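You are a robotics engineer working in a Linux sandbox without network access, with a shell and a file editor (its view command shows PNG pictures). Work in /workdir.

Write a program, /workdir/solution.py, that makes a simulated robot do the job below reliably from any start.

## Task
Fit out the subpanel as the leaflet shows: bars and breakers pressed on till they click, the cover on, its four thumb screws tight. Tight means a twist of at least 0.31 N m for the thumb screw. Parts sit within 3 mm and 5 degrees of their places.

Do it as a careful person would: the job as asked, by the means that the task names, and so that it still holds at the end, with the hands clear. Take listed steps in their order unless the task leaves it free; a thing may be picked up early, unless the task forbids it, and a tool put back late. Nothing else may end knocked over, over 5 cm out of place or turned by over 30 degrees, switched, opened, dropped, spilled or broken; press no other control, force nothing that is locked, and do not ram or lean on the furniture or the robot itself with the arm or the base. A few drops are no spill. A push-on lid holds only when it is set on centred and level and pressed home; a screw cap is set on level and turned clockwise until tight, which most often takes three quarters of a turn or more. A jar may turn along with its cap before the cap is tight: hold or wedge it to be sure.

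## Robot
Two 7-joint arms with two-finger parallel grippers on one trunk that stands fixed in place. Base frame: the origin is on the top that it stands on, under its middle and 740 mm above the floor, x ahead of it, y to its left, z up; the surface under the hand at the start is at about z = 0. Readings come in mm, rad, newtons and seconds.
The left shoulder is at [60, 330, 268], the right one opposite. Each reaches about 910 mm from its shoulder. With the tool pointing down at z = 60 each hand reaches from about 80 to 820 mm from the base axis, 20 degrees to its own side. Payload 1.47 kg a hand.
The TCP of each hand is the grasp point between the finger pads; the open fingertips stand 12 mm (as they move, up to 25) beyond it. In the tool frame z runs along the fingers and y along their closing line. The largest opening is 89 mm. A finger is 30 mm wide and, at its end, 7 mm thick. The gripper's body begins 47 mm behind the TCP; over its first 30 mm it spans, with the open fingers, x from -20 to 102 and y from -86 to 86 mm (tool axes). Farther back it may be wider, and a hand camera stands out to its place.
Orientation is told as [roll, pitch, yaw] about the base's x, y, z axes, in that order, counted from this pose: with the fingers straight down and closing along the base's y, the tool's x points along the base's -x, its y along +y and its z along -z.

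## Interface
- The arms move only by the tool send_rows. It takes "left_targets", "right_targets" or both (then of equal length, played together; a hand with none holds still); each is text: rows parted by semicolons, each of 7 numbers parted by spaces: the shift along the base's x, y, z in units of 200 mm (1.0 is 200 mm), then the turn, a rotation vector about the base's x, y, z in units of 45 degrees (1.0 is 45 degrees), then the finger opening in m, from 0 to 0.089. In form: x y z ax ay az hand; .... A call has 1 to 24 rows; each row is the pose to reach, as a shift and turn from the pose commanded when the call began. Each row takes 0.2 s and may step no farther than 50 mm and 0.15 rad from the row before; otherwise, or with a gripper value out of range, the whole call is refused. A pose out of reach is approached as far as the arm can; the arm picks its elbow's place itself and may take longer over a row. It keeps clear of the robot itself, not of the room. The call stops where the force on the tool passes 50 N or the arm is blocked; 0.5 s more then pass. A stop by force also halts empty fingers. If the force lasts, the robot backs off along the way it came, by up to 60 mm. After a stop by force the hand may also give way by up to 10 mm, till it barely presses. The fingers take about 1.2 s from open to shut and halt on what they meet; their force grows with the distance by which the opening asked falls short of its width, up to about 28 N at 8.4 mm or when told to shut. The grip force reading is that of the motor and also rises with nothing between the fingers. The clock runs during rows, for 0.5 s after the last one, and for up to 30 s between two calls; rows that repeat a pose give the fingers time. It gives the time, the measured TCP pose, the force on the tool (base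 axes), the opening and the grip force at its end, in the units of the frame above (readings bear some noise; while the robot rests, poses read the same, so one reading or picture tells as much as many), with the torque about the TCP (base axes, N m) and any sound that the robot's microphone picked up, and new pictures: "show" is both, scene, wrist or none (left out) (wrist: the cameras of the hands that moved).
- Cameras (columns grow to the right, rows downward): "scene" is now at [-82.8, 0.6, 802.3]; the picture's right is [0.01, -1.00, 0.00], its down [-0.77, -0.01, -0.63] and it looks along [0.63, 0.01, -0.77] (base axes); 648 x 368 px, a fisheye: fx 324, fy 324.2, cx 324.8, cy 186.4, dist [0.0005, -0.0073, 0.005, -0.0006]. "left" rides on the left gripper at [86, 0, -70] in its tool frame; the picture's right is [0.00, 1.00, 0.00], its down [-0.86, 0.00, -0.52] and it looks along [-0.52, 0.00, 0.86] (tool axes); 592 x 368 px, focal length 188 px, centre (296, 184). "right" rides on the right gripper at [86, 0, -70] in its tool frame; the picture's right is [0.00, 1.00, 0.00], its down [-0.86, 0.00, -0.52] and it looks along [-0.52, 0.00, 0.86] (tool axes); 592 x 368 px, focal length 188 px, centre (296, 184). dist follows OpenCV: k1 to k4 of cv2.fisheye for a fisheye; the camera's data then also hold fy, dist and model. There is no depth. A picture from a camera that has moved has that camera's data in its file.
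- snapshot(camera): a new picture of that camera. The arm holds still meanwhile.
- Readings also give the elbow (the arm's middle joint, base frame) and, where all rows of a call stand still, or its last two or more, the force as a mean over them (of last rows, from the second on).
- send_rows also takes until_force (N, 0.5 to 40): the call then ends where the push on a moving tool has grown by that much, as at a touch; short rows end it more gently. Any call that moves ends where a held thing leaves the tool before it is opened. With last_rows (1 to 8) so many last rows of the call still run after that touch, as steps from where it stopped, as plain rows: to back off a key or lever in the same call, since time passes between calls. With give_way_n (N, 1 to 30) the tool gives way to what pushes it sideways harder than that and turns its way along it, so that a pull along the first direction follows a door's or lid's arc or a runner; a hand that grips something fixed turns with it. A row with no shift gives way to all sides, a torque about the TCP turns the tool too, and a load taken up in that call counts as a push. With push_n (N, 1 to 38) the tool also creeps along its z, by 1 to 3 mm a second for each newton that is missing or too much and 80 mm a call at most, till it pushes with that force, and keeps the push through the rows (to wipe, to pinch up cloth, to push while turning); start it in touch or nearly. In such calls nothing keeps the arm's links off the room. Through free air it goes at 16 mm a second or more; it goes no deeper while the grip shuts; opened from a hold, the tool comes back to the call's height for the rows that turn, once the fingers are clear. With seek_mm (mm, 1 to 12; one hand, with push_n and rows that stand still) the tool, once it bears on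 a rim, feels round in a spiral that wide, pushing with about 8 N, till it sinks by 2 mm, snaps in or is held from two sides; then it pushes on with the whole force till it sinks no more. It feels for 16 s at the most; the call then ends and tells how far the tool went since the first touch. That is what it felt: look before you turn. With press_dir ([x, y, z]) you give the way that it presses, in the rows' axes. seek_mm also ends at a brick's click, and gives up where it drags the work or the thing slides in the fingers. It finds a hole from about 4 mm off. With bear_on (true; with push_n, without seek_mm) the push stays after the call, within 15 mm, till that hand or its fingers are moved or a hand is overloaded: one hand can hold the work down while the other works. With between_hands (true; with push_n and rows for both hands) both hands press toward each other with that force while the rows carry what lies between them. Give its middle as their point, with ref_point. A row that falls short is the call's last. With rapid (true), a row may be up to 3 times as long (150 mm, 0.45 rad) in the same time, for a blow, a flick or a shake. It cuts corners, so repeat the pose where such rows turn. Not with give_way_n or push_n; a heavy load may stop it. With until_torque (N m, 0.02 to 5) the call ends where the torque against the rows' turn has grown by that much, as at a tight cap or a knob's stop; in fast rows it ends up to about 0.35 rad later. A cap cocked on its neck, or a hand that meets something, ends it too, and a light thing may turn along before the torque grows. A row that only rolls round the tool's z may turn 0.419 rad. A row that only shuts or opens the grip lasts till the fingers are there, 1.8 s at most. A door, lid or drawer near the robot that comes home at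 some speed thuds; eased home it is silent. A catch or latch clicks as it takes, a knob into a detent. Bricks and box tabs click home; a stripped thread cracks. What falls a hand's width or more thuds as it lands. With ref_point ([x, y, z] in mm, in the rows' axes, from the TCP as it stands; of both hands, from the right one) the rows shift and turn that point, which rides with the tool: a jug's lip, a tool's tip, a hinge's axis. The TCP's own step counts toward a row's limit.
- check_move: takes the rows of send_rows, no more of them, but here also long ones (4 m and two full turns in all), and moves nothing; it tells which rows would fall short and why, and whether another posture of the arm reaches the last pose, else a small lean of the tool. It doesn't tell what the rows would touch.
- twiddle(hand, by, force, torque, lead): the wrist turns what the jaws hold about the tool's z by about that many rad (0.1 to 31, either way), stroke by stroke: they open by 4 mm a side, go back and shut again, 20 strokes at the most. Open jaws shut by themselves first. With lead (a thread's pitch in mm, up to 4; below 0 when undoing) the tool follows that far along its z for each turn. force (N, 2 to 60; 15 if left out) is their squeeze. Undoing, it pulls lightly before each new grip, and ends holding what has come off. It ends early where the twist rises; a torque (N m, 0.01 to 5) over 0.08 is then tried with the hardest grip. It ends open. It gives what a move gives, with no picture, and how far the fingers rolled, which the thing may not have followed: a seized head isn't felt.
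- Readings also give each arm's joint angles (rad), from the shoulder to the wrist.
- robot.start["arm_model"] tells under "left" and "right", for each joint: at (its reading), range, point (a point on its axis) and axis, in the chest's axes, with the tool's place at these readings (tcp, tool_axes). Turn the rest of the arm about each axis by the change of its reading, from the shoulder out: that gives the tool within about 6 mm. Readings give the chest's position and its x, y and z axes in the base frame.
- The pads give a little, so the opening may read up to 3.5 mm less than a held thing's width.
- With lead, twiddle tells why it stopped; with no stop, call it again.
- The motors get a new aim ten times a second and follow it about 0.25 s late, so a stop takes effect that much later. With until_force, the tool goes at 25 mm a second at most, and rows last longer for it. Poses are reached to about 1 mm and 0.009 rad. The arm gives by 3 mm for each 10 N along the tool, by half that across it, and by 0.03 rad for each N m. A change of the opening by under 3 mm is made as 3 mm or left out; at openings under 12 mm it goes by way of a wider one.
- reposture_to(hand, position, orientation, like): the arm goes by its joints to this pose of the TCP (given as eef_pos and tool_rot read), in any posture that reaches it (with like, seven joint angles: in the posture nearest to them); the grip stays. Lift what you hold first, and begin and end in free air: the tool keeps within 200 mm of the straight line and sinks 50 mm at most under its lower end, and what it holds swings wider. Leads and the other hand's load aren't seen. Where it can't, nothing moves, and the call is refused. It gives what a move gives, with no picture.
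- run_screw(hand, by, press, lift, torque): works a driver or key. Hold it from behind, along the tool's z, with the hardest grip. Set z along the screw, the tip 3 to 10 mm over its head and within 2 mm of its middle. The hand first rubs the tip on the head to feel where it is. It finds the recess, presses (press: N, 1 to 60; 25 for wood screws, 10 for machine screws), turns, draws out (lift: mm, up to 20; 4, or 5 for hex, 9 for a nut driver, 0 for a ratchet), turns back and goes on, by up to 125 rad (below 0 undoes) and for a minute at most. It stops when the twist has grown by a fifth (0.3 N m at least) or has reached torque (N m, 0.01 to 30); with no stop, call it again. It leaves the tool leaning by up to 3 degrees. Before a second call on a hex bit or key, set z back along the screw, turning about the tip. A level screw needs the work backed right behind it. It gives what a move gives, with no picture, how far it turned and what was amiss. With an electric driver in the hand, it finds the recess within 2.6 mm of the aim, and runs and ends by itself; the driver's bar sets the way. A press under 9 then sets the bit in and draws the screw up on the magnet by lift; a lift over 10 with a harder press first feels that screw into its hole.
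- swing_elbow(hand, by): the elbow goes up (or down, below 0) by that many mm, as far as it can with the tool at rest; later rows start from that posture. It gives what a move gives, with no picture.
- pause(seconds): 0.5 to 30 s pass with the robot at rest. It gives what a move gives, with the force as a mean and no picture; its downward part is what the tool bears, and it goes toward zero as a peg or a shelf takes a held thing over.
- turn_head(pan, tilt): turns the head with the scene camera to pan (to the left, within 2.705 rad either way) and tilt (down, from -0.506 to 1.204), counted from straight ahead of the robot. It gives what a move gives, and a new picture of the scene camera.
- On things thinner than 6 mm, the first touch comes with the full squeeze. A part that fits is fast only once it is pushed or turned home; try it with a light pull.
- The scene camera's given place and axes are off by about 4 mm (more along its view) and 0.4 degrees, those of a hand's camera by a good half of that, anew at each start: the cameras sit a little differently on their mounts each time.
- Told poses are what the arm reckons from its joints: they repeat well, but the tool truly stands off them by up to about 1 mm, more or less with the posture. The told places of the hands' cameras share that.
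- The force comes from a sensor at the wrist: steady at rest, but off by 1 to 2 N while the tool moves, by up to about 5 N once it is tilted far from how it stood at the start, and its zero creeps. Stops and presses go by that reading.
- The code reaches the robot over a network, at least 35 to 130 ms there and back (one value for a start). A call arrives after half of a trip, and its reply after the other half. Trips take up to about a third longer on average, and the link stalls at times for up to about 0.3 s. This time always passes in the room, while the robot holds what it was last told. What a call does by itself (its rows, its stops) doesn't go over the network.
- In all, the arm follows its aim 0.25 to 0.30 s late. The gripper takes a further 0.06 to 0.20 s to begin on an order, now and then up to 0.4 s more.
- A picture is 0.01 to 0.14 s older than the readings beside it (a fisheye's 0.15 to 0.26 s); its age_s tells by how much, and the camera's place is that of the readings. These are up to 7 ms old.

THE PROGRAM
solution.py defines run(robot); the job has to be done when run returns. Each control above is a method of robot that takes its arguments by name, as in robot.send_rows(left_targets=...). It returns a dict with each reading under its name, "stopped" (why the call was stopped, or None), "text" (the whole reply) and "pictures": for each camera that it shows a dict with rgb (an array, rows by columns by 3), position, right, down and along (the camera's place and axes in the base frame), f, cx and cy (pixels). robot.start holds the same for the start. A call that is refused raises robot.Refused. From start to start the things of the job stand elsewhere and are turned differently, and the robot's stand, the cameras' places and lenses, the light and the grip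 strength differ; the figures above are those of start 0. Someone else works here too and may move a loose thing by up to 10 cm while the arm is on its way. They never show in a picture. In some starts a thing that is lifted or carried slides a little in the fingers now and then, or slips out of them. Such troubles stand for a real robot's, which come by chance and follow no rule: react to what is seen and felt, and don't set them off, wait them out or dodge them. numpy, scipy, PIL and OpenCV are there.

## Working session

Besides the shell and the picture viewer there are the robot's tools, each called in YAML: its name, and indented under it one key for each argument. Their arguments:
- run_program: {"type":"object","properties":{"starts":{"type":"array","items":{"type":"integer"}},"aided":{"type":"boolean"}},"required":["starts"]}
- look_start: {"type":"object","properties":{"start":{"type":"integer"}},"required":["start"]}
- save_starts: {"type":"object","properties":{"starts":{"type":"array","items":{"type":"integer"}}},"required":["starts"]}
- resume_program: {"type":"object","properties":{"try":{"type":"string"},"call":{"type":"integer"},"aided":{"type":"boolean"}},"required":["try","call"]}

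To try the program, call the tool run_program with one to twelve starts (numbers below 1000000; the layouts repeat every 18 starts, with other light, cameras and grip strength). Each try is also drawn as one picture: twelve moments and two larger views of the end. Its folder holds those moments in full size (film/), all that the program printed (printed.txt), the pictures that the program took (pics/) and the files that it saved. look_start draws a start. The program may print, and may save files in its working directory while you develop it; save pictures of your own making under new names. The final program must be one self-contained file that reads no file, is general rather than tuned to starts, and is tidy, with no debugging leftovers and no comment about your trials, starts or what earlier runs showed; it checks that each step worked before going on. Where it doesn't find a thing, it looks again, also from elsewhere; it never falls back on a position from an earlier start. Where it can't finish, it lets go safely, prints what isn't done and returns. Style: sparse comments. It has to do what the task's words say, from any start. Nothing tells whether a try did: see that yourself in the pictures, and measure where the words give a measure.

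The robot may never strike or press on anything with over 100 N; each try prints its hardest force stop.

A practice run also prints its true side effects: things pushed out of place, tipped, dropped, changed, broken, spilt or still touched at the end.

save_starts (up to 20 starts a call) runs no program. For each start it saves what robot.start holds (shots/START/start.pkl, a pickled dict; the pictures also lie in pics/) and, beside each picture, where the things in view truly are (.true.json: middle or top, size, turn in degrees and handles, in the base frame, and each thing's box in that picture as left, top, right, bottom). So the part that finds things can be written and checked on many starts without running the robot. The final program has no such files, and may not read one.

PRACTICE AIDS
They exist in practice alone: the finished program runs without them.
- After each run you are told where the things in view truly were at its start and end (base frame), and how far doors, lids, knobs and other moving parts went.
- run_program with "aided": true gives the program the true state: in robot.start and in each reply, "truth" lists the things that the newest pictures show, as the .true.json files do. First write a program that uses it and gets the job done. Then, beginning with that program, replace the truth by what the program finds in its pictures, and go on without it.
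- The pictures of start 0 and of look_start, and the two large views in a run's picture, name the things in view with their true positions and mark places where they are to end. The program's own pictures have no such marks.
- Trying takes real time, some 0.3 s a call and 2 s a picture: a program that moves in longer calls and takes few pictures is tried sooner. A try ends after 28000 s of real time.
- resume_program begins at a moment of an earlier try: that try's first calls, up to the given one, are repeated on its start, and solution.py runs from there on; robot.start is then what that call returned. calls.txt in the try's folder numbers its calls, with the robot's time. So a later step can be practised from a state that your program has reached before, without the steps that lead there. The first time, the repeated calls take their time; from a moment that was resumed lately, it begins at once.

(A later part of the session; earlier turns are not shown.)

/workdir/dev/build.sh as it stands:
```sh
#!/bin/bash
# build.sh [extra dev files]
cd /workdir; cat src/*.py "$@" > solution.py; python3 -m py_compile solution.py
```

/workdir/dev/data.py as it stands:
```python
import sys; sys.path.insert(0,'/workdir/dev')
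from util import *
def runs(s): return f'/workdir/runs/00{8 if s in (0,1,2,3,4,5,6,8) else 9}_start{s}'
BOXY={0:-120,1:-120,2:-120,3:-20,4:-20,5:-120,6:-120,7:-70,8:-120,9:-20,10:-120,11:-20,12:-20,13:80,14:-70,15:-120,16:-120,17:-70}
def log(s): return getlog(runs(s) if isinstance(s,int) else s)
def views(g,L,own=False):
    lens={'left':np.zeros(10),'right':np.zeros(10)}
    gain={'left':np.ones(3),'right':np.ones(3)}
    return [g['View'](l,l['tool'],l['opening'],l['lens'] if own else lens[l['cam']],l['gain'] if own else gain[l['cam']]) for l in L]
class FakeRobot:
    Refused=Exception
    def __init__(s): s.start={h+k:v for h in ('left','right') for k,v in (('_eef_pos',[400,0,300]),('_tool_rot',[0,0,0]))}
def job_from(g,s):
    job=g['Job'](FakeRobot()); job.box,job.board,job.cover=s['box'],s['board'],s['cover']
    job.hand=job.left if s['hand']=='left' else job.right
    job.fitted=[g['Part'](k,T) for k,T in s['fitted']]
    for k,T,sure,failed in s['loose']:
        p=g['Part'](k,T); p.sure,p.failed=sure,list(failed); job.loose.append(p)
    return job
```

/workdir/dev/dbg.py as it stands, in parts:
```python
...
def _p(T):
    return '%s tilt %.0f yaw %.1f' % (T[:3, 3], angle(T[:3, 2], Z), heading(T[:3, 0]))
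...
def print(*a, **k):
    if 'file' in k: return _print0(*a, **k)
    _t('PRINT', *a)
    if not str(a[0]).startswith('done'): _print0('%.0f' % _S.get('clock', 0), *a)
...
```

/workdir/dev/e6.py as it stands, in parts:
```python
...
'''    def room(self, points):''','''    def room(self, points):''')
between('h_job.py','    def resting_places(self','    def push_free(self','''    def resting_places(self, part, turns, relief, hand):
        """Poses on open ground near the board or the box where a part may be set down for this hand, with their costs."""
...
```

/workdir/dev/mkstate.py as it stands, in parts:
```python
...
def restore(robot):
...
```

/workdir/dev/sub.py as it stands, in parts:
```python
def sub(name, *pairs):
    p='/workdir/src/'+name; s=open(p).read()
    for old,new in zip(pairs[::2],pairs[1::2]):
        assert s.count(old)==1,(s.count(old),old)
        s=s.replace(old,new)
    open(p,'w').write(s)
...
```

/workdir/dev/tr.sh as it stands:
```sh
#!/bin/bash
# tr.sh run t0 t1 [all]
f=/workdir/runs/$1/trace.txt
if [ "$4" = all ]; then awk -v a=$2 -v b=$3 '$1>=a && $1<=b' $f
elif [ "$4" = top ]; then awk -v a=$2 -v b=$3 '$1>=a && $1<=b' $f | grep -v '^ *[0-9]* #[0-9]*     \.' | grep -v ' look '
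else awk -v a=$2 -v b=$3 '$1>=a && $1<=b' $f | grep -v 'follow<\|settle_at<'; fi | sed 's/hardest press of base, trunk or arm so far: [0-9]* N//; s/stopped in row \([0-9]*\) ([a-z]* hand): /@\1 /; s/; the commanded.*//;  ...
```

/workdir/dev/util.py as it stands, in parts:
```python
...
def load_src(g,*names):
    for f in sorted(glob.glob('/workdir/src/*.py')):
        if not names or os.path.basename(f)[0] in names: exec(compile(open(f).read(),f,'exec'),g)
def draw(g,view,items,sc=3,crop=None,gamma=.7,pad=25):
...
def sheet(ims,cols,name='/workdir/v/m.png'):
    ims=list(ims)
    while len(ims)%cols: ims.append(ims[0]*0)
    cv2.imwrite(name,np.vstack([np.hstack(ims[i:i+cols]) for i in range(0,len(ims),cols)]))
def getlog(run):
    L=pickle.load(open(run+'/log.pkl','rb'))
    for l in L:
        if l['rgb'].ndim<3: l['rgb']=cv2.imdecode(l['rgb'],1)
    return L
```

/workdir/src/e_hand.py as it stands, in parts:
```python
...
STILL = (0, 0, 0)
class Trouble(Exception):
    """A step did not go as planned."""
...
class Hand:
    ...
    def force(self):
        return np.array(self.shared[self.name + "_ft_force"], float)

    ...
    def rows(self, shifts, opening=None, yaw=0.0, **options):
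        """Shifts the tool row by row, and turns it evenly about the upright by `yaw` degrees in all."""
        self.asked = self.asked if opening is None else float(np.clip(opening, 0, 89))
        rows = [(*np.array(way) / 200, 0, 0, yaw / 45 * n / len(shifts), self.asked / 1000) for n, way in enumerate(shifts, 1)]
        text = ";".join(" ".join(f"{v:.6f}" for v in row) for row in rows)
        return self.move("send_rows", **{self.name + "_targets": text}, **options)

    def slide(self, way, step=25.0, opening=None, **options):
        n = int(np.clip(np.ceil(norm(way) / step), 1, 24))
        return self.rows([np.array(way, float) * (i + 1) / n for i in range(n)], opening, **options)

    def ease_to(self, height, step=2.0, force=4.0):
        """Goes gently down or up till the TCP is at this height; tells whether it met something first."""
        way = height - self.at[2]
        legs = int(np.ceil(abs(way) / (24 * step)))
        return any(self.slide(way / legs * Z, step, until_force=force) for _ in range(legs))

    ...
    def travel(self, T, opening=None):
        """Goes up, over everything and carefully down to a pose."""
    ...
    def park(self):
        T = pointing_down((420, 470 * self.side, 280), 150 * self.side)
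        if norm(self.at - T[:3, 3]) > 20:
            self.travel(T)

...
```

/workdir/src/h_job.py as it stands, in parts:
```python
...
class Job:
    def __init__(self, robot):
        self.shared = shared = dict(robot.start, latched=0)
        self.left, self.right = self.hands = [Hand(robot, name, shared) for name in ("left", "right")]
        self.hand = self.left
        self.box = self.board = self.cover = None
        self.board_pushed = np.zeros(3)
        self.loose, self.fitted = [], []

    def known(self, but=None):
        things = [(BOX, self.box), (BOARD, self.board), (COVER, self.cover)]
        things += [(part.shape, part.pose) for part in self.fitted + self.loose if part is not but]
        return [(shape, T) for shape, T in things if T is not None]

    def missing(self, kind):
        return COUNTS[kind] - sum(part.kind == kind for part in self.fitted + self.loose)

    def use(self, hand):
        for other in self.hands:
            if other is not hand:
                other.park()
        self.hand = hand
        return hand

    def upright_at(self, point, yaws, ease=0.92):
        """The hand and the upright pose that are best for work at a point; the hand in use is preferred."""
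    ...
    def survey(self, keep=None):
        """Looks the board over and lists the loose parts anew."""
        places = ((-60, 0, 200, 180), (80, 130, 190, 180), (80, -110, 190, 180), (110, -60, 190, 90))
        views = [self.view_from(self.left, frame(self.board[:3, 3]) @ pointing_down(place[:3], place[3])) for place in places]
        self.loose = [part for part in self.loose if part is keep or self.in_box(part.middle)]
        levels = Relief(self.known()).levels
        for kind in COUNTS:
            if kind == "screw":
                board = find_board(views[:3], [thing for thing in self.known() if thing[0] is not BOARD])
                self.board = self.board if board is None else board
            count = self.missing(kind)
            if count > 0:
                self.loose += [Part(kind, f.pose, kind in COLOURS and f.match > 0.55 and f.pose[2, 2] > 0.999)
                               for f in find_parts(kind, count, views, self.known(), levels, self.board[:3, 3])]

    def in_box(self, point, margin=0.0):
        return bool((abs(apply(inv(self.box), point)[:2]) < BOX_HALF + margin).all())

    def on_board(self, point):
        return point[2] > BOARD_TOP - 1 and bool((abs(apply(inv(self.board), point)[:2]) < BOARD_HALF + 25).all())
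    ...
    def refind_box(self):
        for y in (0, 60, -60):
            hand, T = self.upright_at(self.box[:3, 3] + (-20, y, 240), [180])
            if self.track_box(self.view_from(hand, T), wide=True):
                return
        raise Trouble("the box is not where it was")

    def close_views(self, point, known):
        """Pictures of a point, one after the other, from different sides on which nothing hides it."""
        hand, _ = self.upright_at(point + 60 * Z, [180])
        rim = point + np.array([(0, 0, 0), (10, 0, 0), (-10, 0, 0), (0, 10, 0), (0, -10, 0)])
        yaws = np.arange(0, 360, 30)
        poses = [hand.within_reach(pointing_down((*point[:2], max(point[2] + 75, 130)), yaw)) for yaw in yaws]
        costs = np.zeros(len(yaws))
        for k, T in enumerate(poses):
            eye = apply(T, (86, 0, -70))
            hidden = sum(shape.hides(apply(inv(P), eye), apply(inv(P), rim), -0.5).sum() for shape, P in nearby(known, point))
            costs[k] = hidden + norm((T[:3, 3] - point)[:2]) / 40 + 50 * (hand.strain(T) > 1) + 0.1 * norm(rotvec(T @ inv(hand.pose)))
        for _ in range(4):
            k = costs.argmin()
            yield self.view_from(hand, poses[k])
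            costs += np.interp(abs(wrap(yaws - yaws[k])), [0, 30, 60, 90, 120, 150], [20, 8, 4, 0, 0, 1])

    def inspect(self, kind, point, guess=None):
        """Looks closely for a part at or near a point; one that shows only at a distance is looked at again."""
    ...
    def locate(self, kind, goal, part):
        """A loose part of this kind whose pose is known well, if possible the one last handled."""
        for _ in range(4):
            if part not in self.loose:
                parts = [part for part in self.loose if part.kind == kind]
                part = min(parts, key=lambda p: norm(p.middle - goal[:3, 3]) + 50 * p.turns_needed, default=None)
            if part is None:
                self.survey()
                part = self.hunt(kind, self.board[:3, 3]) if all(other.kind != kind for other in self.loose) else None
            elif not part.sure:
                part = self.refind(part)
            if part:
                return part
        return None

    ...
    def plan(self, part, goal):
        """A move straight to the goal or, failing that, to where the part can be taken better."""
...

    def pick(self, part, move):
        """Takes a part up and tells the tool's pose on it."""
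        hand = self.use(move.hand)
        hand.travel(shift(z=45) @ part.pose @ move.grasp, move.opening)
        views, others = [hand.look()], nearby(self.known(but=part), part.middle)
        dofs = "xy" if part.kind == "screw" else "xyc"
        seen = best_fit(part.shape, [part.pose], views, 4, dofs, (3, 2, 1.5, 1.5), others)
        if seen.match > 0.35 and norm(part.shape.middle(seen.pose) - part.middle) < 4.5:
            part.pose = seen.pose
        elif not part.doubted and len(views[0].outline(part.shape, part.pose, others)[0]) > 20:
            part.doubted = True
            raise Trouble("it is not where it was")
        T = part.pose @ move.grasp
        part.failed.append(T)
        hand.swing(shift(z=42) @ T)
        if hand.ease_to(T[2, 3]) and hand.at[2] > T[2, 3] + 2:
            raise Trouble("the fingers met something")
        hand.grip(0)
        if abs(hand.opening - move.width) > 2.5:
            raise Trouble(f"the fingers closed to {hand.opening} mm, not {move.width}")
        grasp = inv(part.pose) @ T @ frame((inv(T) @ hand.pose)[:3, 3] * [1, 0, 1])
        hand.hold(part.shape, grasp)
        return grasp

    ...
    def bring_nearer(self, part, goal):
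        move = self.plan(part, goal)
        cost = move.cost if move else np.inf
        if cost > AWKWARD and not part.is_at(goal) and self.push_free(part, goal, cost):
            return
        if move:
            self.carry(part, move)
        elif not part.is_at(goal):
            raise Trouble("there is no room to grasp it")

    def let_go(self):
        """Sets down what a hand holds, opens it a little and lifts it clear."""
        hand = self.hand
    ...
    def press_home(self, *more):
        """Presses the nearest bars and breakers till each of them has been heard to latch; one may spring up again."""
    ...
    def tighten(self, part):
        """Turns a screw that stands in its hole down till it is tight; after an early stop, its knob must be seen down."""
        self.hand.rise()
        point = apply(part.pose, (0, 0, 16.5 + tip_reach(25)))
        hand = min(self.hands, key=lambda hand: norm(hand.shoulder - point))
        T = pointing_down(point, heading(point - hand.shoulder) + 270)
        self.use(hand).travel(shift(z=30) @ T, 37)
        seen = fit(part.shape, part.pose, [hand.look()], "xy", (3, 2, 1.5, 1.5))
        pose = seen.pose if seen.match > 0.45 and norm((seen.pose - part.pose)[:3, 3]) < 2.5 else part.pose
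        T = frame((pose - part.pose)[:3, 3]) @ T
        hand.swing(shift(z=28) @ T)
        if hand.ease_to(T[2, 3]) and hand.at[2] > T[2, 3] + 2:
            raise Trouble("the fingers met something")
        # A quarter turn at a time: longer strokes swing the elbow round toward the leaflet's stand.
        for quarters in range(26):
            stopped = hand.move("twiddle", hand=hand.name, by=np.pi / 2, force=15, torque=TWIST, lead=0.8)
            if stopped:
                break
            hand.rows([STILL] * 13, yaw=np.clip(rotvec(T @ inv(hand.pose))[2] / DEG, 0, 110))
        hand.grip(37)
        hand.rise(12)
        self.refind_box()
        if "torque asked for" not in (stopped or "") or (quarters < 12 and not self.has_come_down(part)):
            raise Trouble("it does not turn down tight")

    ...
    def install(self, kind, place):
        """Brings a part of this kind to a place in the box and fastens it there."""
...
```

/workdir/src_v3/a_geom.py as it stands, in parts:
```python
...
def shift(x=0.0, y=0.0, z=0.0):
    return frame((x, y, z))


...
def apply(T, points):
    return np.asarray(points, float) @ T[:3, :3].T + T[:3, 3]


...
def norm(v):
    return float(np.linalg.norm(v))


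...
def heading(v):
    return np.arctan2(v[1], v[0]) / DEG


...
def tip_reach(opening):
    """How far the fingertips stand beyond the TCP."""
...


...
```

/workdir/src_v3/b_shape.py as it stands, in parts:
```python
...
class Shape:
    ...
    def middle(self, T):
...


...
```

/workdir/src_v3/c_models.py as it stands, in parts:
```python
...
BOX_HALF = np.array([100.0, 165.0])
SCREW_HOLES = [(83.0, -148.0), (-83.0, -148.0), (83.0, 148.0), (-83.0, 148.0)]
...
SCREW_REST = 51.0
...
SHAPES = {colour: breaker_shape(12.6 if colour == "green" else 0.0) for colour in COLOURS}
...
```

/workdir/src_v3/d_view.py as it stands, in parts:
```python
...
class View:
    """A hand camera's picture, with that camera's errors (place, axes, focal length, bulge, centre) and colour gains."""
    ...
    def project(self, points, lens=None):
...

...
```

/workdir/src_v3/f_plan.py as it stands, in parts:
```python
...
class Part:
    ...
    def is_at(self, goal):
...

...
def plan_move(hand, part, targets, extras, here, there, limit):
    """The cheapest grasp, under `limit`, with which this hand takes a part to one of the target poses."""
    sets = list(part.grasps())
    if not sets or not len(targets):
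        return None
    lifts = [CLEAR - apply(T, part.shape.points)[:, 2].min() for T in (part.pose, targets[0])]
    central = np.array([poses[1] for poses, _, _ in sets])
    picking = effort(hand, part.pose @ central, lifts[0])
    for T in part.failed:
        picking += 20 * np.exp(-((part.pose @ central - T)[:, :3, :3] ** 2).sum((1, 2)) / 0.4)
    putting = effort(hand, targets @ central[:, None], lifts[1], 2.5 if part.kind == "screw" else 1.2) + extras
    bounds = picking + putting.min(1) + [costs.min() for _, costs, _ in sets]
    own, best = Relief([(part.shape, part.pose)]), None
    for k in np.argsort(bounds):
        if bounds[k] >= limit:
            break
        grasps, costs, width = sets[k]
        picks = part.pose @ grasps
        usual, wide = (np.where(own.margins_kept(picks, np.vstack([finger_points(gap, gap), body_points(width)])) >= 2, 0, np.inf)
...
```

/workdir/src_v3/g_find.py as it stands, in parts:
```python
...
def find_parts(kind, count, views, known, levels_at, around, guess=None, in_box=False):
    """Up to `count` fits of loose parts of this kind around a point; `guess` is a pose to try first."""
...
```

```bash
cd /workdir && cat dev/mkstate.py dev/z1.py; sed -n 70,120p dev/dbg.py | cut -c1-260; dev/tr.sh 035_start175 180 560 top | cut -c1-230 | head -60
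```

```text
"""mkstate.py run call -> dev/state.py : restore(job) from the last recorded state at or before that call"""
import pickle,sys,base64
S=[s for s in pickle.load(open('runs/%s/states.pkl'%sys.argv[1],'rb')) if s.get('call',1e9)<=int(sys.argv[2])][-1]
print(S['call'],S['what'],S['hand'],len(S['loose']),len(S['fitted']))
open('dev/state.py','w').write('''

import base64 as _b64
def restore(robot):
    job = Job(robot); _S.update(job.shared)
    s = _pk.loads(_b64.b64decode(%r))
    job.box, job.board, job.cover = s['box'], s['board'], s['cover']
    job.board_home = job.board[:3, 3]
    for h, lens, gain in zip(job.hands, s['lens'], s['gain']):
        h.lens[:], h.gain[:], h.asked = lens, gain, h.opening
    job.hand = job.left if s['hand'] == 'left' else job.right
    job.fitted = [Part(k, T) for k, T in s['fitted']]
    for k, T, sure, failed in s['loose']:
        job.loose.append(Part(k, T)); job.loose[-1].sure = sure
    job.shared['latched'] = sum(p.kind != 'screw' for p in job.fitted)
    return job
''' % base64.b64encode(pickle.dumps(S)))


def _run0(robot):
    job = restore(robot)
    for at in SCREW_HOLES[2:]:
        job.install("screw", shift(*at, SCREW_REST))
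    job.hand.park()
_wrap(Job, 'cover_in_hand', after=lambda r, c, job, g: _t('  cover_in_hand d', (inv(r) - inv(g))[:3, 3], 'turn', rotvec(inv(r) @ g) / DEG))
_fit0 = fit
def fit(shape, start, views, *a, **k):
    r = _fit0(shape, start, views, *a, **k)
    n = _sys._getframe(1).f_code.co_name
    if n in ('sighted', 'track_box', 'tighten', 'pick_cover', 'locate_cover', 'calibrate', 'press_home', 'put_cover', 'check'):
        _t('  fit', n, 'd', (r.pose - start)[:3, 3], 'turn', rotvec(r.pose @ inv(start)) / DEG, 'm %.2f' % r.match)
    return r
_best0 = best_fit
def best_fit(shape, guesses, *a, **k):
    r = _best0(shape, guesses, *a, **k)
    if _sys._getframe(1).f_code.co_name in ('pick', 'track_box'):
        _t('  fit', _sys._getframe(1).f_code.co_name, 'd', (r.pose - guesses[0])[:3, 3], 'turn', rotvec(r.pose @ inv(guesses[0])) / DEG, 'm %.2f' % r.match)
    return r
_wrap(globals(), 'in_hand', before=lambda kind, grasp, view, turn: _STATES.append(dict(what='in_hand', kind=kind, grasp=grasp, turn=turn, look=len(_LOG) - 1)), after=lambda r, c, kind, grasp, view, turn: _t('  in_hand d', (inv(r) - inv(grasp))[:3, 3], 'turn', 
_wrap(globals(), 'find_parts', after=lambda r, c, kind, count, views, *a: count == 1 and _t('  found', kind, len(views), [('%.2f' % f.match, _p(f.pose)) for f in r], 'cpu %.0f' % c))
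_wrap(globals(), 'find_tumbled', after=lambda r, c, kind, *a: _t('  tumbled', kind, [('%.2f' % f.match, _p(f.pose)) for f in r], 'cpu %.0f' % c))
_wrap(Job, 'inspect', before=lambda job, kind, point, guess=None: _STATES.append(dict(_state(job), what='inspect', kind=kind, point=point, guess=guess, look=len(_LOG))))
_print0 = print
def print(*a, **k):
    if 'file' in k: return _print0(*a, **k)
    _t('PRINT', *a)
    if not str(a[0]).startswith('done'): _print0('%.0f' % _S.get('clock', 0), *a)
_run0 = run
def run(robot):
    try: _run0(robot)
    except Exception:
        _t(_tb.format_exc()); _print0(_tb.format_exc()[-900:])
    finally:
        _t('END'); _print0('end', _S.get('clock'), 'calls', _N[0], 'pics', len(_LOG), 'cpu %.0f' % _time.process_time())
        for l in _LOG: l['rgb'] = cv2.imencode('.png', l['rgb'])[1]
        _pk.dump(_LOG, open('log.pkl', 'wb')); _pk.dump(_STATES, open('states.pkl', 'wb'))
 187 #106 PRINT white: it slipped out of the fingers; trying again
 187 #106 LET GO
 194 #112 found white 2 [('0.66', '[399.4 366 29.9] tilt 90 yaw -169.1')] cpu 3
 194 #112 INSPECT white [398.3 355.6 50 ] -> [399.4 366 29.9] tilt 90 yaw -169.1 cpu 3
 206 #120 found green 4 [('0.60', '[374.7 486.7 17.7] tilt 0 yaw 10.2')] cpu 1
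 206 #120 found white 4 [('0.66', '[484.7 526.5 17.7] tilt 0 yaw 9.6')] cpu 1
 206 #120 SURVEY cpu 13 board [498.8 420.5 0 ] tilt 0 yaw 10.1
 206 #120 white [399.4 366 29.9] tilt 90 yaw -169.1
 206 #120 green [374.7 486.7 17.7] tilt 0 yaw 10.2
 206 #120 red [522.6 314 17.7] tilt 0 yaw 10.0
 206 #120 red [503.8 420.4 17.7] tilt 0 yaw 10.2
 206 #120 blue [513.1 367.1 17.7] tilt 0 yaw 10.1
 206 #120 blue [494 473.6 17.7] tilt 0 yaw 10.2
 206 #120 blue [387 417.9 17.7] tilt 0 yaw 9.8
 206 #120 white [484.7 526.5 17.7] tilt 0 yaw 9.6
 206 #120 screw [592.5 406.4 6.7] tilt 0 yaw 0.4
 206 #120 screw [582.1 464.8 6.7] tilt 0 yaw 0.2
 206 #120 screw [603.2 347.3 6.7] tilt 0 yaw 0.4
 206 #120 screw [571.5 523.7 6.7] tilt 0 yaw 0.3
 206 #120 PLAN white [399.4 366 29.9] tilt 90 yaw -169.1 -> [418.8 340.5 17.7] tilt 0 yaw 0.0 right cost 136 w 44 op 56 rel 54 g [ 0 -18.5 63.9] leans 52 38 cpu 1.4
 230 #125 fit pick d [ 0.7 -0.5 0 ] turn [0 0 0.1] m 0.62
 236 #127 PRINT white: the fingers met something; trying again
 236 #127 LET GO
 246 #133 found white 2 [('0.58', '[399.3 365.1 29.9] tilt 90 yaw 10.7')] cpu 9
 265 #137 found white 4 [('0.59', '[399 365.7 29.9] tilt 90 yaw -169.2')] cpu 1
 265 #137 tumbled white [('0.65', '[398.9 365.5 28.3] tilt 89 yaw 11.1')] cpu 10
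 265 #137 INSPECT white [406.3 333.8 29.9] -> [398.9 365.5 28.3] tilt 89 yaw 11.1 cpu 21
 265 #137 PLAN white [398.9 365.5 28.3] tilt 89 yaw 11.1 -> [418.8 340.5 17.7] tilt 0 yaw 180.0 right cost 156 w 44 op 56 rel 54 g [ 0 18.5 63.9] leans 52 38 cpu 1.4
 288 #141 fit pick d [ 1.9 -0.1 0 ] turn [0 0 -0.5] m 0.63
 294 #143 PRINT white: the fingers met something; trying again
 294 #143 LET GO
 303 #149 found white 2 [('0.61', '[399.4 365.8 29.9] tilt 90 yaw 10.5')] cpu 0
 303 #149 INSPECT white [406.7 333.6 28.9] -> [399.4 365.8 29.9] tilt 90 yaw 10.5 cpu 0
 303 #149 PLAN white [399.4 365.8 29.9] tilt 90 yaw 10.5 -> [648.8 241.6 0 ] tilt 0 yaw 135.0 left cost 173 w 44 op 56 rel 54 g [ 0 16.9 64.3] leans 23 68 cpu 1.4
 312 #153 fit pick d [0.3 0.2 0 ] turn [0 0 -0.5] m 0.43
 316 #155 PRINT white: the fingers met something; trying again
 316 #155 LET GO
 324 #161 found white 2 [('0.64', '[399.4 365.8 29.9] tilt 90 yaw 10.6')] cpu 0
 324 #161 INSPECT white [405.2 334.3 29.9] -> [399.4 365.8 29.9] tilt 90 yaw 10.6 cpu 0
 324 #161 PLAN white [399.4 365.8 29.9] tilt 90 yaw 10.6 -> [418.8 340.5 17.7] tilt 0 yaw 180.0 right cost 176 w 44 op 56 rel 54 g [ 0 18.5 63.9] leans 53 38 cpu 1.4
 334 #165 fit pick d [ 0.5 -0.5 0 ] turn [ 0 0 0.5] m 0.61
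 340 #167 PRINT white: the fingers met something; trying again
 340 #167 LET GO
 349 #173 found white 2 [('0.61', '[399.3 365.8 29.9] tilt 90 yaw 11.0')] cpu 0
 349 #173 INSPECT white [406.1 333.6 29.9] -> [399.3 365.8 29.9] tilt 90 yaw 11.0 cpu 0
 349 #173 PLAN white [399.3 365.8 29.9] tilt 90 yaw 11.0 -> [648.8 241.6 0 ] tilt 0 yaw 135.0 left cost 193 w 44 op 56 rel 54 g [ 0 16.9 64.3] leans 23 68 cpu 1.4
 359 #178 fit pick d [-0.4 -0.6 0 ] turn [0 0 -0.5] m 0.43
 364 #180 PRINT white: the fingers met something; trying again
 364 #180 LET GO
 372 #186 found white 2 [('0.65', '[399.3 365.7 29.9] tilt 90 yaw 10.7')] cpu 0
 372 #186 INSPECT white [404.8 333.5 29.9] -> [399.3 365.7 29.9] tilt 90 yaw 10.7 cpu 0
 372 #186 PLAN white [399.3 365.7 29.9] tilt 90 yaw 10.7 -> [418.8 340.5 17.7] tilt 0 yaw 180.0 right cost 196 w 44 op 56 rel 54 g [ 0 18.5 63.9] leans 53 38 cpu 1.5
 382 #190 fit pick d [ 0.9 -0.3 0 ] turn [0 0 0.3] m 0.63
 388 #192 PRINT white: the fingers met something; trying again
 388 #192 LET GO
 397 #198 found white 2 [('0.58', '[399.4 365.9 29.9] tilt 90 yaw 10.6')] cpu 9
 412 #202 found white 4 [('0.63', '[399.3 366 29.9] tilt 90 yaw 10.7')] cpu 1
 412 #202 INSPECT white [406.3 333.8 29.9] -> [399.3 366 29.9] tilt 90 yaw 10.7 cpu 9
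 412 #202 PLAN white [399.3 366 29.9] tilt 90 yaw 10.7 -> [648.8 241.6 0 ] tilt 0 yaw 135.0 left cost 213 w 44 op 56 rel 54 g [ 0 16.9 64.3] leans 23 68 cpu 1.5
 424 #207 fit pick d [ 0.3 -0.1 0 ] turn [ 0 0 0.4] m 0.36
```

```bash
cd /workdir && dev/tr.sh 035_start175 220 600 all | grep -E "ease_to<pick|swing<pick|PLAN" | cut -c1-200 | sed -n '1,8p;22,40p'; cat > dev/q4.py <<'E'
import sys; sys.path.insert(0,'/workdir/dev')
from data import *
load_src(globals())
L=getlog('runs/035_start175'); S=pickle.load(open('runs/035_start175/states.pkl','rb'))
V=lambda i:View(L[i],L[i]['tool'],L[i]['opening'],L[i]['lens'],L[i]['gain'])
s=[s for s in S if s['what']=='plan' and s['call']==149][0]; T=s['loose'][s['part']][1]; sh=SHAPES['white']
I=[i for i,l in enumerate(L) if 106<l['call']<=165 and 'survey' not in l['tag']]
print(I,[ (t['centre'],t['tilt'],t['yaw'],t['size']) for t in L[I[0]]['truth'] if t['tilt']>20])
sheet([draw(globals(),V(i),[(sh,T)],2.5,(150,130,*V(i).project(sh.middle(T))),.7) for i in I[:12]],4)
E
python3 dev/q4.py
```

```text
 231 #126  r swing<pick<bring_nearer [412.8 302.8 91.2] ln [52 10] yaw -79 F [-0.3 -0.3 -0.1] op 56.1 J [ 67 46 -18 88 92 44 -114]
 236 #127  r ease_to<pick<bring_nearer [413.2 303.8 61 ] ln [52 10] yaw -79 F [-0.3 0.6 0 ] T [ 40 -40 0] op 56.1 @19 TOUCH
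 265 #137 PLAN white [398.9 365.5 28.3] tilt 89 yaw 11.1 -> [418.8 340.5 17.7] tilt 0 yaw 180.0 right cost 156 w 44 op 56 rel 54 g [ 0 18.5 63.9] leans 52 38 cpu 1.4
 290 #142  r swing<pick<bring_nearer [413.2 302.3 90.2] ln [51 10] yaw -79 F [-0.1 -0.2 0.2] op 56.1 J [ 68 46 -18 88 91 44 -113]
 294 #143  r ease_to<pick<bring_nearer [411.9 303.3 60.5] ln [51 10] yaw -79 F [0 2 0.4] T [-10 -10 10] op 55.5 @19 TOUCH
 303 #149 PLAN white [399.4 365.8 29.9] tilt 90 yaw 10.5 -> [648.8 241.6 0 ] tilt 0 yaw 135.0 left cost 173 w 44 op 56 rel 54 g [ 0 16.9 64.3] leans 23 68 cpu 1.4
 313 #154  l swing<pick<bring_nearer [410.5 302.7 89 ] ln [22 4] yaw 100 F [-0.2 -0.3 0.6] op 56.1 J [ 36 -1 -21 144 -27 51 -45]
 316 #155  l ease_to<pick<bring_nearer [410.9 303 63.5] ln [22 4] yaw 100 F [-0.1 -0.1 0.5] T [-10 -20 0] op 56.1 @16 TOUCH
 447 #220  r swing<pick<bring_nearer [412.1 302.8 91 ] ln [52 10] yaw -79 F [-0.3 0.2 -0.1] op 56.1 J [ 68 46 -18 88 93 44 -114]
 452 #221  r ease_to<pick<bring_nearer [412.3 303.5 60.9] ln [52 10] yaw -79 F [-0.5 0.3 0.2] T [ 10 -40 0] op 56.1 @19 TOUCH
 461 #227 PLAN white [399.4 366 29.9] tilt 90 yaw 10.7 -> [648.8 241.6 0 ] tilt 0 yaw 135.0 left cost 233 w 44 op 56 rel 54 g [ 0 16.9 64.3] leans 23 68 cpu 1.5
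 472 #233  l swing<pick<bring_nearer [411.5 303.7 88.5] ln [22 4] yaw 102 F [-0.3 -0.2 0.5] op 56.1 J [ 33 -1 -18 143 -27 51 -44]
 476 #234  l ease_to<pick<bring_nearer [412 304 62.1] ln [22 4] yaw 102 F [-0.3 -0.1 0.4] T [ 0 -50 -20] op 56.1 @15 TOUCH
 483 #240 PLAN white [399.3 365.8 29.9] tilt 90 yaw 10.8 -> [418.8 340.5 17.7] tilt 0 yaw 180.0 right cost 236 w 44 op 56 rel 54 g [ 0 18.5 63.9] leans 53 38 cpu 1.6
 494 #245  r swing<pick<bring_nearer [412.4 302.7 91.1] ln [52 10] yaw -79 F [-0.3 0.3 0.1] op 56.1 J [ 67 46 -18 88 93 44 -114]
 498 #246  r ease_to<pick<bring_nearer [411.8 303.7 60.3] ln [52 10] yaw -79 F [-0.9 1.6 0.3] T [ 20 -20 -50] op 56.1 @19 TOUCH
 507 #252 PLAN white [398.8 367.5 29.9] tilt 90 yaw 11.5 -> [421.6 623.3 12.2] tilt 90 yaw -45.0 left cost 240 w 73 op 85 rel 83 g [ 0 10.8 26 ] leans 0 0 cpu 1.7
 507 #252 PLAN white [387.4 339.8 29.9] tilt 90 yaw 11.5 -> [648.8 241.6 0 ] tilt 0 yaw 135.0 left cost 239 w 44 op 56 rel 54 g [ 0 16.2 68.4] leans 23 68 cpu 1.6
 507 #252 PLAN white [410.3 395.2 29.9] tilt 90 yaw 11.5 -> [367.7 608.8 12.2] tilt 90 yaw 75.0 left cost 240 w 44 op 56 rel 54 g [ 0 16.9 59 ] leans 0 0 cpu 1.5
 507 #252 PLAN white [426.6 356.1 29.9] tilt 90 yaw 11.5 -> [367.7 608.8 12.2] tilt 90 yaw 75.0 left cost 240 w 44 op 56 rel 54 g [ 0 16.9 59 ] leans 0 0 cpu 1.6
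 507 #252 PLAN white [371.1 378.9 29.9] tilt 90 yaw 11.5 -> [648.8 241.6 0 ] tilt 0 yaw 135.0 left cost 254 w 44 op 56 rel 54 g [ 0 16.9 64.3] leans 23 68 cpu 1.7
 507 #252 PLAN white [426.5 379 29.9] tilt 90 yaw 11.5 -> [367.7 608.8 12.2] tilt 90 yaw 75.0 left cost 244 w 44 op 56 rel 54 g [ 0 16.9 59 ] leans 0 0 cpu 1.9
 507 #252 PLAN white [387.3 395.2 29.9] tilt 90 yaw 11.5 -> [648.8 241.6 0 ] tilt 0 yaw 135.0 left cost 254 w 44 op 56 rel 54 g [ 0 16.9 64.3] leans 23 68 cpu 1.8
 507 #252 PLAN white [371.1 356 29.9] tilt 90 yaw 11.5 -> [427.2 371.6 29.9] tilt 90 yaw -15.0 left cost 250 w 56 op 68 rel 66 g [-14 15.4 27.8] leans 15 15 cpu 1.6
 507 #252 PLAN white [379.8 321.3 29.9] tilt 90 yaw 11.5 -> [366.6 600.5 12.2] tilt 90 yaw 90.0 left cost 251 w 56 op 68 rel 66 g [-16 15.3 27.8] leans 7 8 cpu 1.9
 533 #257  l swing<pick<bring_nearer [403.8 342.1 82.5] ln [0 0] yaw -79 F [-0.2 -0.2 0.3] op 84.9 J [ 20 -9 -23 153 -7 35 104]
 538 #258  l ease_to<pick<bring_nearer [404.2 341.4 41.4] ln [0 0] yaw -79 F [0 0 0.4] op 84.9 J [ 21 -1 -23 155 -1 26 100]
[25, 26, 31, 32, 33, 34, 35, 36, 37, 38, 39, 40, 41, 42] [([414.0, 269.0, 49.0], 40, 96.0, [25.0, 74.0, 65.0]), ([405.0, 333.0, 30.0], 90, 95.0, [25.0, 74.0, 65.0])]
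```

View /workdir/v/m.png

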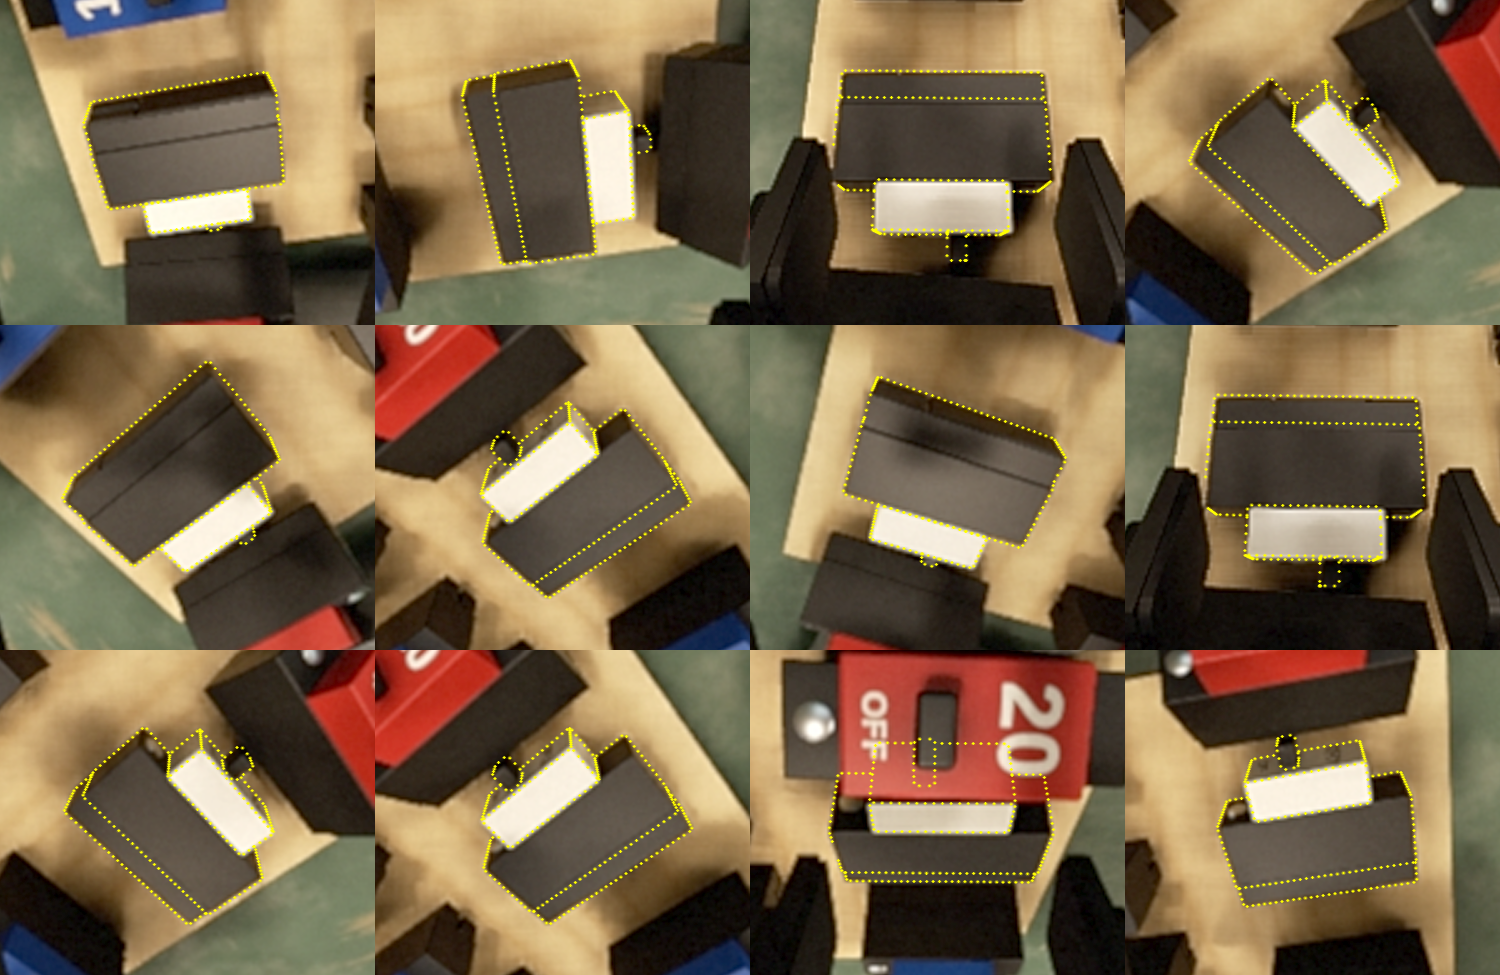

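```bash
cd /workdir && python3 - <<'E'
import sys; sys.path.insert(0,'dev')
from sub import *
sub('h_job.py',
'''        self.board_pushed = np.zeros(3)
''','''        self.board_pushed, self.gap_widened = np.zeros(3), False
''',
'''        self.loose = [part for part in self.loose if part is keep or self.in_box(part.middle)]
''','''        before, self.loose = self.loose, [part for part in self.loose if part is keep or self.in_box(part.middle)]
''',
'''                               for f in find_parts(kind, count, views, self.known(), levels, self.board[:3, 3])]
''','''                               for f in find_parts(kind, count, views, self.known(), levels, self.board[:3, 3])]
        for part in before:
            # One that is gone from its place may lie toppled close by, in the way of the fingers.
            if self.missing(part.kind) and all(norm(other.middle - part.middle) > 15 for other in self.loose):
                self.inspect(part.kind, part.middle, part.pose)
''',
'''        for _ in range(4):
            if part not in self.loose:
''','''        for again in range(4):
            if part not in self.loose:
''',
'''            if part is None:
                self.survey()
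''','''            if part is None:
                if again:
                    self.widen_gap()
                self.survey()
''',
'''    def pick(self, part, move):
''','''    def widen_gap(self):
        """Slides the box a little away from the board, once, for light and room between the two."""
        if self.gap_widened:
            return
        self.refind_box()
        side = np.sign(apply(inv(self.box), self.board[:3, 3])[1])
        way, yaw = -side * self.box[:3, 1], heading(self.box[:3, 0])
        hand, T = self.upright_at(apply(self.box, (0, side * (BOX_HALF[1] + 16), 42 + tip_reach(0))), (yaw, yaw + 180))
        self.use(hand).travel(shift(z=40) @ T, 0)
        if hand.ease_to(T[2, 3]):
            raise Trouble("the fingers met something")
        self.gap_widened = True
        hand.slide(42 * way, 2.5, until_force=28)
        hand.slide(-4 * way)
        self.refind_box()

    def pick(self, part, move):
''',
'''        elif not part.is_at(goal):
            raise Trouble("there is no room to grasp it")
''','''        elif not part.is_at(goal):
            if self.in_box(part.middle, 45) and not self.in_box(part.middle):
                self.widen_gap()
            raise Trouble("there is no room to grasp it")
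''',
'''        for quarters in range(26):
''','''        for quarters in range(28):
''',
'''            if stopped:
                break
            hand.rows([STILL] * 13''','''            if stopped and "too hard" not in stopped:
                break
            hand.rows([STILL] * 13''')
sub('f_plan.py',
'''    for T in part.failed:
        picking += 20 * np.exp(-((part.pose @ central - T)[:, :3, :3] ** 2).sum((1, 2)) / 0.4)
''','''    picking += 20 * sum(np.exp(-((part.pose @ central - T)[:, :3, :3] ** 2).sum((1, 2)) / 0.4) for T in part.failed) ** 2
''')
E
python3 - <<'E'
import pickle
S=pickle.load(open('/workdir/runs/035_start170/states.pkl','rb')); print([(s.get('call'),s['what']) for s in S if 670<s.get('call',0)<730])
E
sed -i "s/s.get('call',1e9)/s.get('call',1e9)/" dev/mkstate.py; python3 dev/mkstate.py 035_start170 686; sed -n 683,690p runs/035_start170/calls.txt | cut -c1-150
cat > dev/z1.py <<'E'


def _run0(robot):
    job = restore(robot)
    job.loose = []
    job.widen_gap()
    job.install("screw", shift(*SCREW_HOLES[3], SCREW_REST))
    job.press_home()
    job.hand.park()
E
dev/build.sh dev/dbg.py dev/state.py dev/z1.py
```

```text
[(675, 'plan'), (685, 'inspect'), (704, 'inspect'), (712, 'inspect'), (722, 'inspect')]
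685 inspect left 0 14
683 1653.7 s send_rows
684 1655.8 s send_rows
685 1657.9 s reposture_to
686 1659.0 s reposture_to
687 1661.0 s send_rows
688 1661.1 s snapshot
689 1663.7 s reposture_to
690 1663.8 s snapshot
```

resume_program:
  try: "035_start170"
  call: 687
  aided: true

```text
start 170: the program ran to its end; ended at 3261 s after 768 calls; force stops 0; side effects: none; picture: runs/036_start170/film.png
truly, at the start (base frame, mm): dead front cover middle [440.0, -460.0, 38.0], turned 7.0 degrees; double breaker middle [365.0, 290.0, 51.0], turned 90.0 degrees; plug-on breaker middle [481.0, 94.0, 51.0], turned 90.0 degrees; plug-on breaker middle [480.0, 310.0, 51.0], turned 90.0 degrees; plug-on breaker middle [366.0, 94.0, 51.0], turned 90.0 degrees; plug-on breaker middle [481.0, 148.0, 51.0], turned 90.0 degrees; plug-on breaker middle [366.0, 157.0, 51.0], turned 90.0 degrees; plug-on breaker middle [481.0, 256.0, 51.0], turned 90.0 degrees; plug-on breaker middle [481.0, 202.0, 51.0], turned 90.0 degrees; plug-on breaker middle [366.0, 220.0, 51.0], turned 90.0 degrees; neutral bar middle [617.0, 266.0, 24.0], turned 90.0 degrees; ground bar middle [618.0, 138.0, 24.0], turned 90.0 degrees; thumb screw middle [566.0, 112.0, 21.0], turned 90.0 degrees; thumb screw middle [566.0, 172.0, 21.0], turned 90.0 degrees; thumb screw middle [566.0, 232.0, 21.0], turned 90.0 degrees; thumb screw middle [565.0, 292.0, 21.0], turned 90.0 degrees
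truly, at the end (base frame, mm): dead front cover middle [499.0, -126.0, 74.0], turned 90.0 degrees; double breaker middle [498.0, -228.0, 47.0], turned 90.0 degrees; plug-on breaker middle [498.0, -190.0, 47.0], turned 90.0 degrees; plug-on breaker middle [498.0, -164.0, 47.0], turned 90.0 degrees; plug-on breaker middle [498.0, -139.0, 47.0], turned 90.0 degrees; plug-on breaker middle [499.0, -113.0, 47.0], turned 90.0 degrees; plug-on breaker middle [499.0, -88.0, 47.0], turned 90.0 degrees; plug-on breaker middle [499.0, -12.0, 47.0], turned 90.0 degrees; plug-on breaker middle [499.0, -37.0, 47.0], turned 90.0 degrees; plug-on breaker middle [499.0, -63.0, 47.0], turned 90.0 degrees; thumb screw middle [581.0, -275.0, 62.0], turned -72.0 degrees; thumb screw middle [415.0, -274.0, 62.0], turned -166.0 degrees; thumb screw middle [582.0, 21.0, 62.0], turned 6.0 degrees; cover rest middle [469.0, -461.0, 10.0], turned 98.0 degrees; breaker board middle [476.0, 202.0, 9.0], turned 90.0 degrees; subpanel box middle [499.0, -126.0, 28.0], turned 90.0 degrees
Traceback (most recent call last):
  File "solution.py", line 2239, in run
    try: _run0(robot)
         ~~~~~^^^^^^^
  File "solution.py", line 2268, in _run0
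    job.install("screw", shift(*SCREW_HOLES[3], SCREW_REST))
    ~~~~~~~~~~~^^^^^^^^^^^^^^^^^^^^^^^^^^^^^^^^^^^^^^^^^^^^^
  File "solution.py", line 2192, in _f
    r = f0(*a, **k)
  File "solution.py", line 2032, in install
    raise Trouble("it could not be fitted" if part else "it was not found")
<run_path>.Trouble: it was not found

end 3260.5 calls 760 pics 362 cpu 358
```

```bash
cd /workdir && dev/tr.sh 036_start170 0 1700 all | grep -v look | cut -c1-220 | head -14
```

```text
1663 #1  l swing<travel<view_from<refind_box [ 478.6 -120.3 239.9] ln [0 0] yaw 180 F [0.6 1.3 2 ] op 88.8 J [ 61 30 -19 75 10 76 41]
1663 #2 fit track_box d [0 0.4 0 ] turn [0 0 0] m 0.85
1665 #3  l swing<travel<widen_gap [499.7 61.5 128.3] ln [0 0] yaw 180 F [1.1 1.5 1.9] op 88.8 J [ 52 16 -22 115 8 50 25]
1667 #4  l grip<travel<widen_gap [499.7 61.5 127.9] ln [0 0] yaw 180 F [0.8 1.4 2.1] op 0.0 J [ 52 16 -23 115 8 50 25]
1668 #5  l ease_to<travel<widen_gap [499.7 61.6 106.6] ln [0 0] yaw 180 F [0.6 1.2 1.7] op 0.0 J [ 52 19 -22 116 9 47 24]
1673 #6  l ease_to<widen_gap [499.5 61 66.8] ln [0 0] yaw 180 F [0.7 1.2 1.7] op 0.0 J [ 51 23 -20 117 12 42 23]
1676 #7  l widen_gap [499.4 58.9 66.6] ln [0 0] yaw -180 F [0.6 1 1.8] T [-160 80 10] op 0.0 @9 TOUCH
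1676 #8  l widen_gap [499.7 62.4 67 ] ln [ 0 0] yaw 180 F [0.6 1.2 1.8] op 0.0 J [ 51 23 -20 118 11 42 23]
1678 #9  l rise<travel<view_from<refind_box [499.3 62.3 127.9] ln [ 0 0] yaw 180 F [0.5 1.1 1.5] op 0.0 J [ 52 16 -21 115 7 50 26]
1679 #10  l swing<travel<view_from<refind_box [ 478.8 -120.4 239.7] ln [ 0 0] yaw 180 F [0.4 1.5 1.9] op 0.0 J [ 61 30 -20 75 10 76 41]
1681 #11  l grip<travel<view_from<refind_box [ 478.9 -119.6 240 ] ln [ 0 0] yaw 180 F [0.8 1.6 1.8] op 88.5 J [ 61 30 -20 76 10 76 41]
1681 #12 fit track_box d [ 0.9 -0.5 0 ] turn [ 0 0 -0.1] m 0.70
1681 #12 INSTALL screw [-83 148 51]
1684 #13  l swing<travel<view_from<survey [416.9 201 200 ] ln [0 0] yaw 180 F [0.9 1.1 1.7] op 88.5 J [ 42 -17 -21 138 -7 58 25]
```

```bash
cd /workdir && cat > dev/z1.py <<'E'


def _run0(robot):
    job = restore(robot)
    job.loose = []
    job.refind_box()
    hand, T = job.upright_at(apply(job.box, (0, BOX_HALF[1] + 16, 42 + tip_reach(0))), (0, 180))
    hand.travel(shift(z=40) @ T, 0)
    hand.ease_to(T[2, 3])
    for k in range(6):
        hand.slide(-7.5 * Y, 2.5)
        print(hand.at, hand.force)
        if abs(hand.force[1]) > 40: break
    hand.slide(8 * Y)
    job.refind_box()
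    print(job.box[:3, 3])
    part = job.inspect("screw", np.array([520, 62, 22.0]))
    print(part and _p(part.pose))
    if part:
        move = job.plan(part, job.box @ shift(*SCREW_HOLES[3], SCREW_REST))
        print(move and move.cost)
    job.hand.park()
E
dev/build.sh dev/dbg.py dev/state.py dev/z1.py
```

```text
(no output)
```

resume_program:
  try: "035_start170"
  call: 687
  aided: true

```text
start 170: the program ran to its end; ended at 1702 s after 26 calls; force stops 0; side effects: none; picture: runs/037_start170/film.png
truly, at the start (base frame, mm): dead front cover middle [440.0, -460.0, 38.0], turned 7.0 degrees; double breaker middle [365.0, 290.0, 51.0], turned 90.0 degrees; plug-on breaker middle [481.0, 94.0, 51.0], turned 90.0 degrees; plug-on breaker middle [480.0, 310.0, 51.0], turned 90.0 degrees; plug-on breaker middle [366.0, 94.0, 51.0], turned 90.0 degrees; plug-on breaker middle [481.0, 148.0, 51.0], turned 90.0 degrees; plug-on breaker middle [366.0, 157.0, 51.0], turned 90.0 degrees; plug-on breaker middle [481.0, 256.0, 51.0], turned 90.0 degrees; plug-on breaker middle [481.0, 202.0, 51.0], turned 90.0 degrees; plug-on breaker middle [366.0, 220.0, 51.0], turned 90.0 degrees; neutral bar middle [617.0, 266.0, 24.0], turned 90.0 degrees; ground bar middle [618.0, 138.0, 24.0], turned 90.0 degrees; thumb screw middle [566.0, 112.0, 21.0], turned 90.0 degrees; thumb screw middle [566.0, 172.0, 21.0], turned 90.0 degrees; thumb screw middle [566.0, 232.0, 21.0], turned 90.0 degrees; thumb screw middle [565.0, 292.0, 21.0], turned 90.0 degrees
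truly, at the end (base frame, mm): dead front cover middle [499.0, -150.0, 74.0], turned 90.0 degrees; double breaker middle [498.0, -252.0, 47.0], turned 90.0 degrees; plug-on breaker middle [499.0, -214.0, 47.0], turned 90.0 degrees; plug-on breaker middle [499.0, -188.0, 47.0], turned 90.0 degrees; plug-on breaker middle [499.0, -163.0, 47.0], turned 89.0 degrees; plug-on breaker middle [499.0, -138.0, 47.0], turned 90.0 degrees; plug-on breaker middle [499.0, -112.0, 47.0], turned 90.0 degrees; plug-on breaker middle [500.0, -36.0, 47.0], turned 90.0 degrees; plug-on breaker middle [500.0, -61.0, 47.0], turned 90.0 degrees; plug-on breaker middle [499.0, -87.0, 47.0], turned 90.0 degrees; thumb screw middle [581.0, -299.0, 62.0], turned -72.0 degrees; thumb screw middle [415.0, -298.0, 62.0], turned -166.0 degrees; thumb screw middle [583.0, -3.0, 62.0], turned 6.0 degrees; thumb screw middle [513.0, 63.0, 9.0], turned 52.0 degrees; cover rest middle [469.0, -461.0, 10.0], turned 98.0 degrees; breaker board middle [476.0, 202.0, 9.0], turned 90.0 degrees
1676 [499.5  58.8  66.3] [-1.1  9.3  4.9]
1677 [499.6  58.7  66.2] [-5.5 21.8  9.9]
1678 [501.2  48.5  66.1] [-2.3 16.8  7.3]
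1679 [501.3  48.   66.2] [-2.5 25.1  9.2]
1681 [501.2  39.1  66. ] [-5.2 25.  10.8]
1682 [501.3  27.6  65.9] [-3.  20.3  8.2]
1688 [ 500.1 -119.7   -0. ]
1698 [583.3  -3.5  46.9] tilt 0 yaw -2.3
1698 3.041224010632345
end 1701.5 calls 26 pics 6 cpu 2
```

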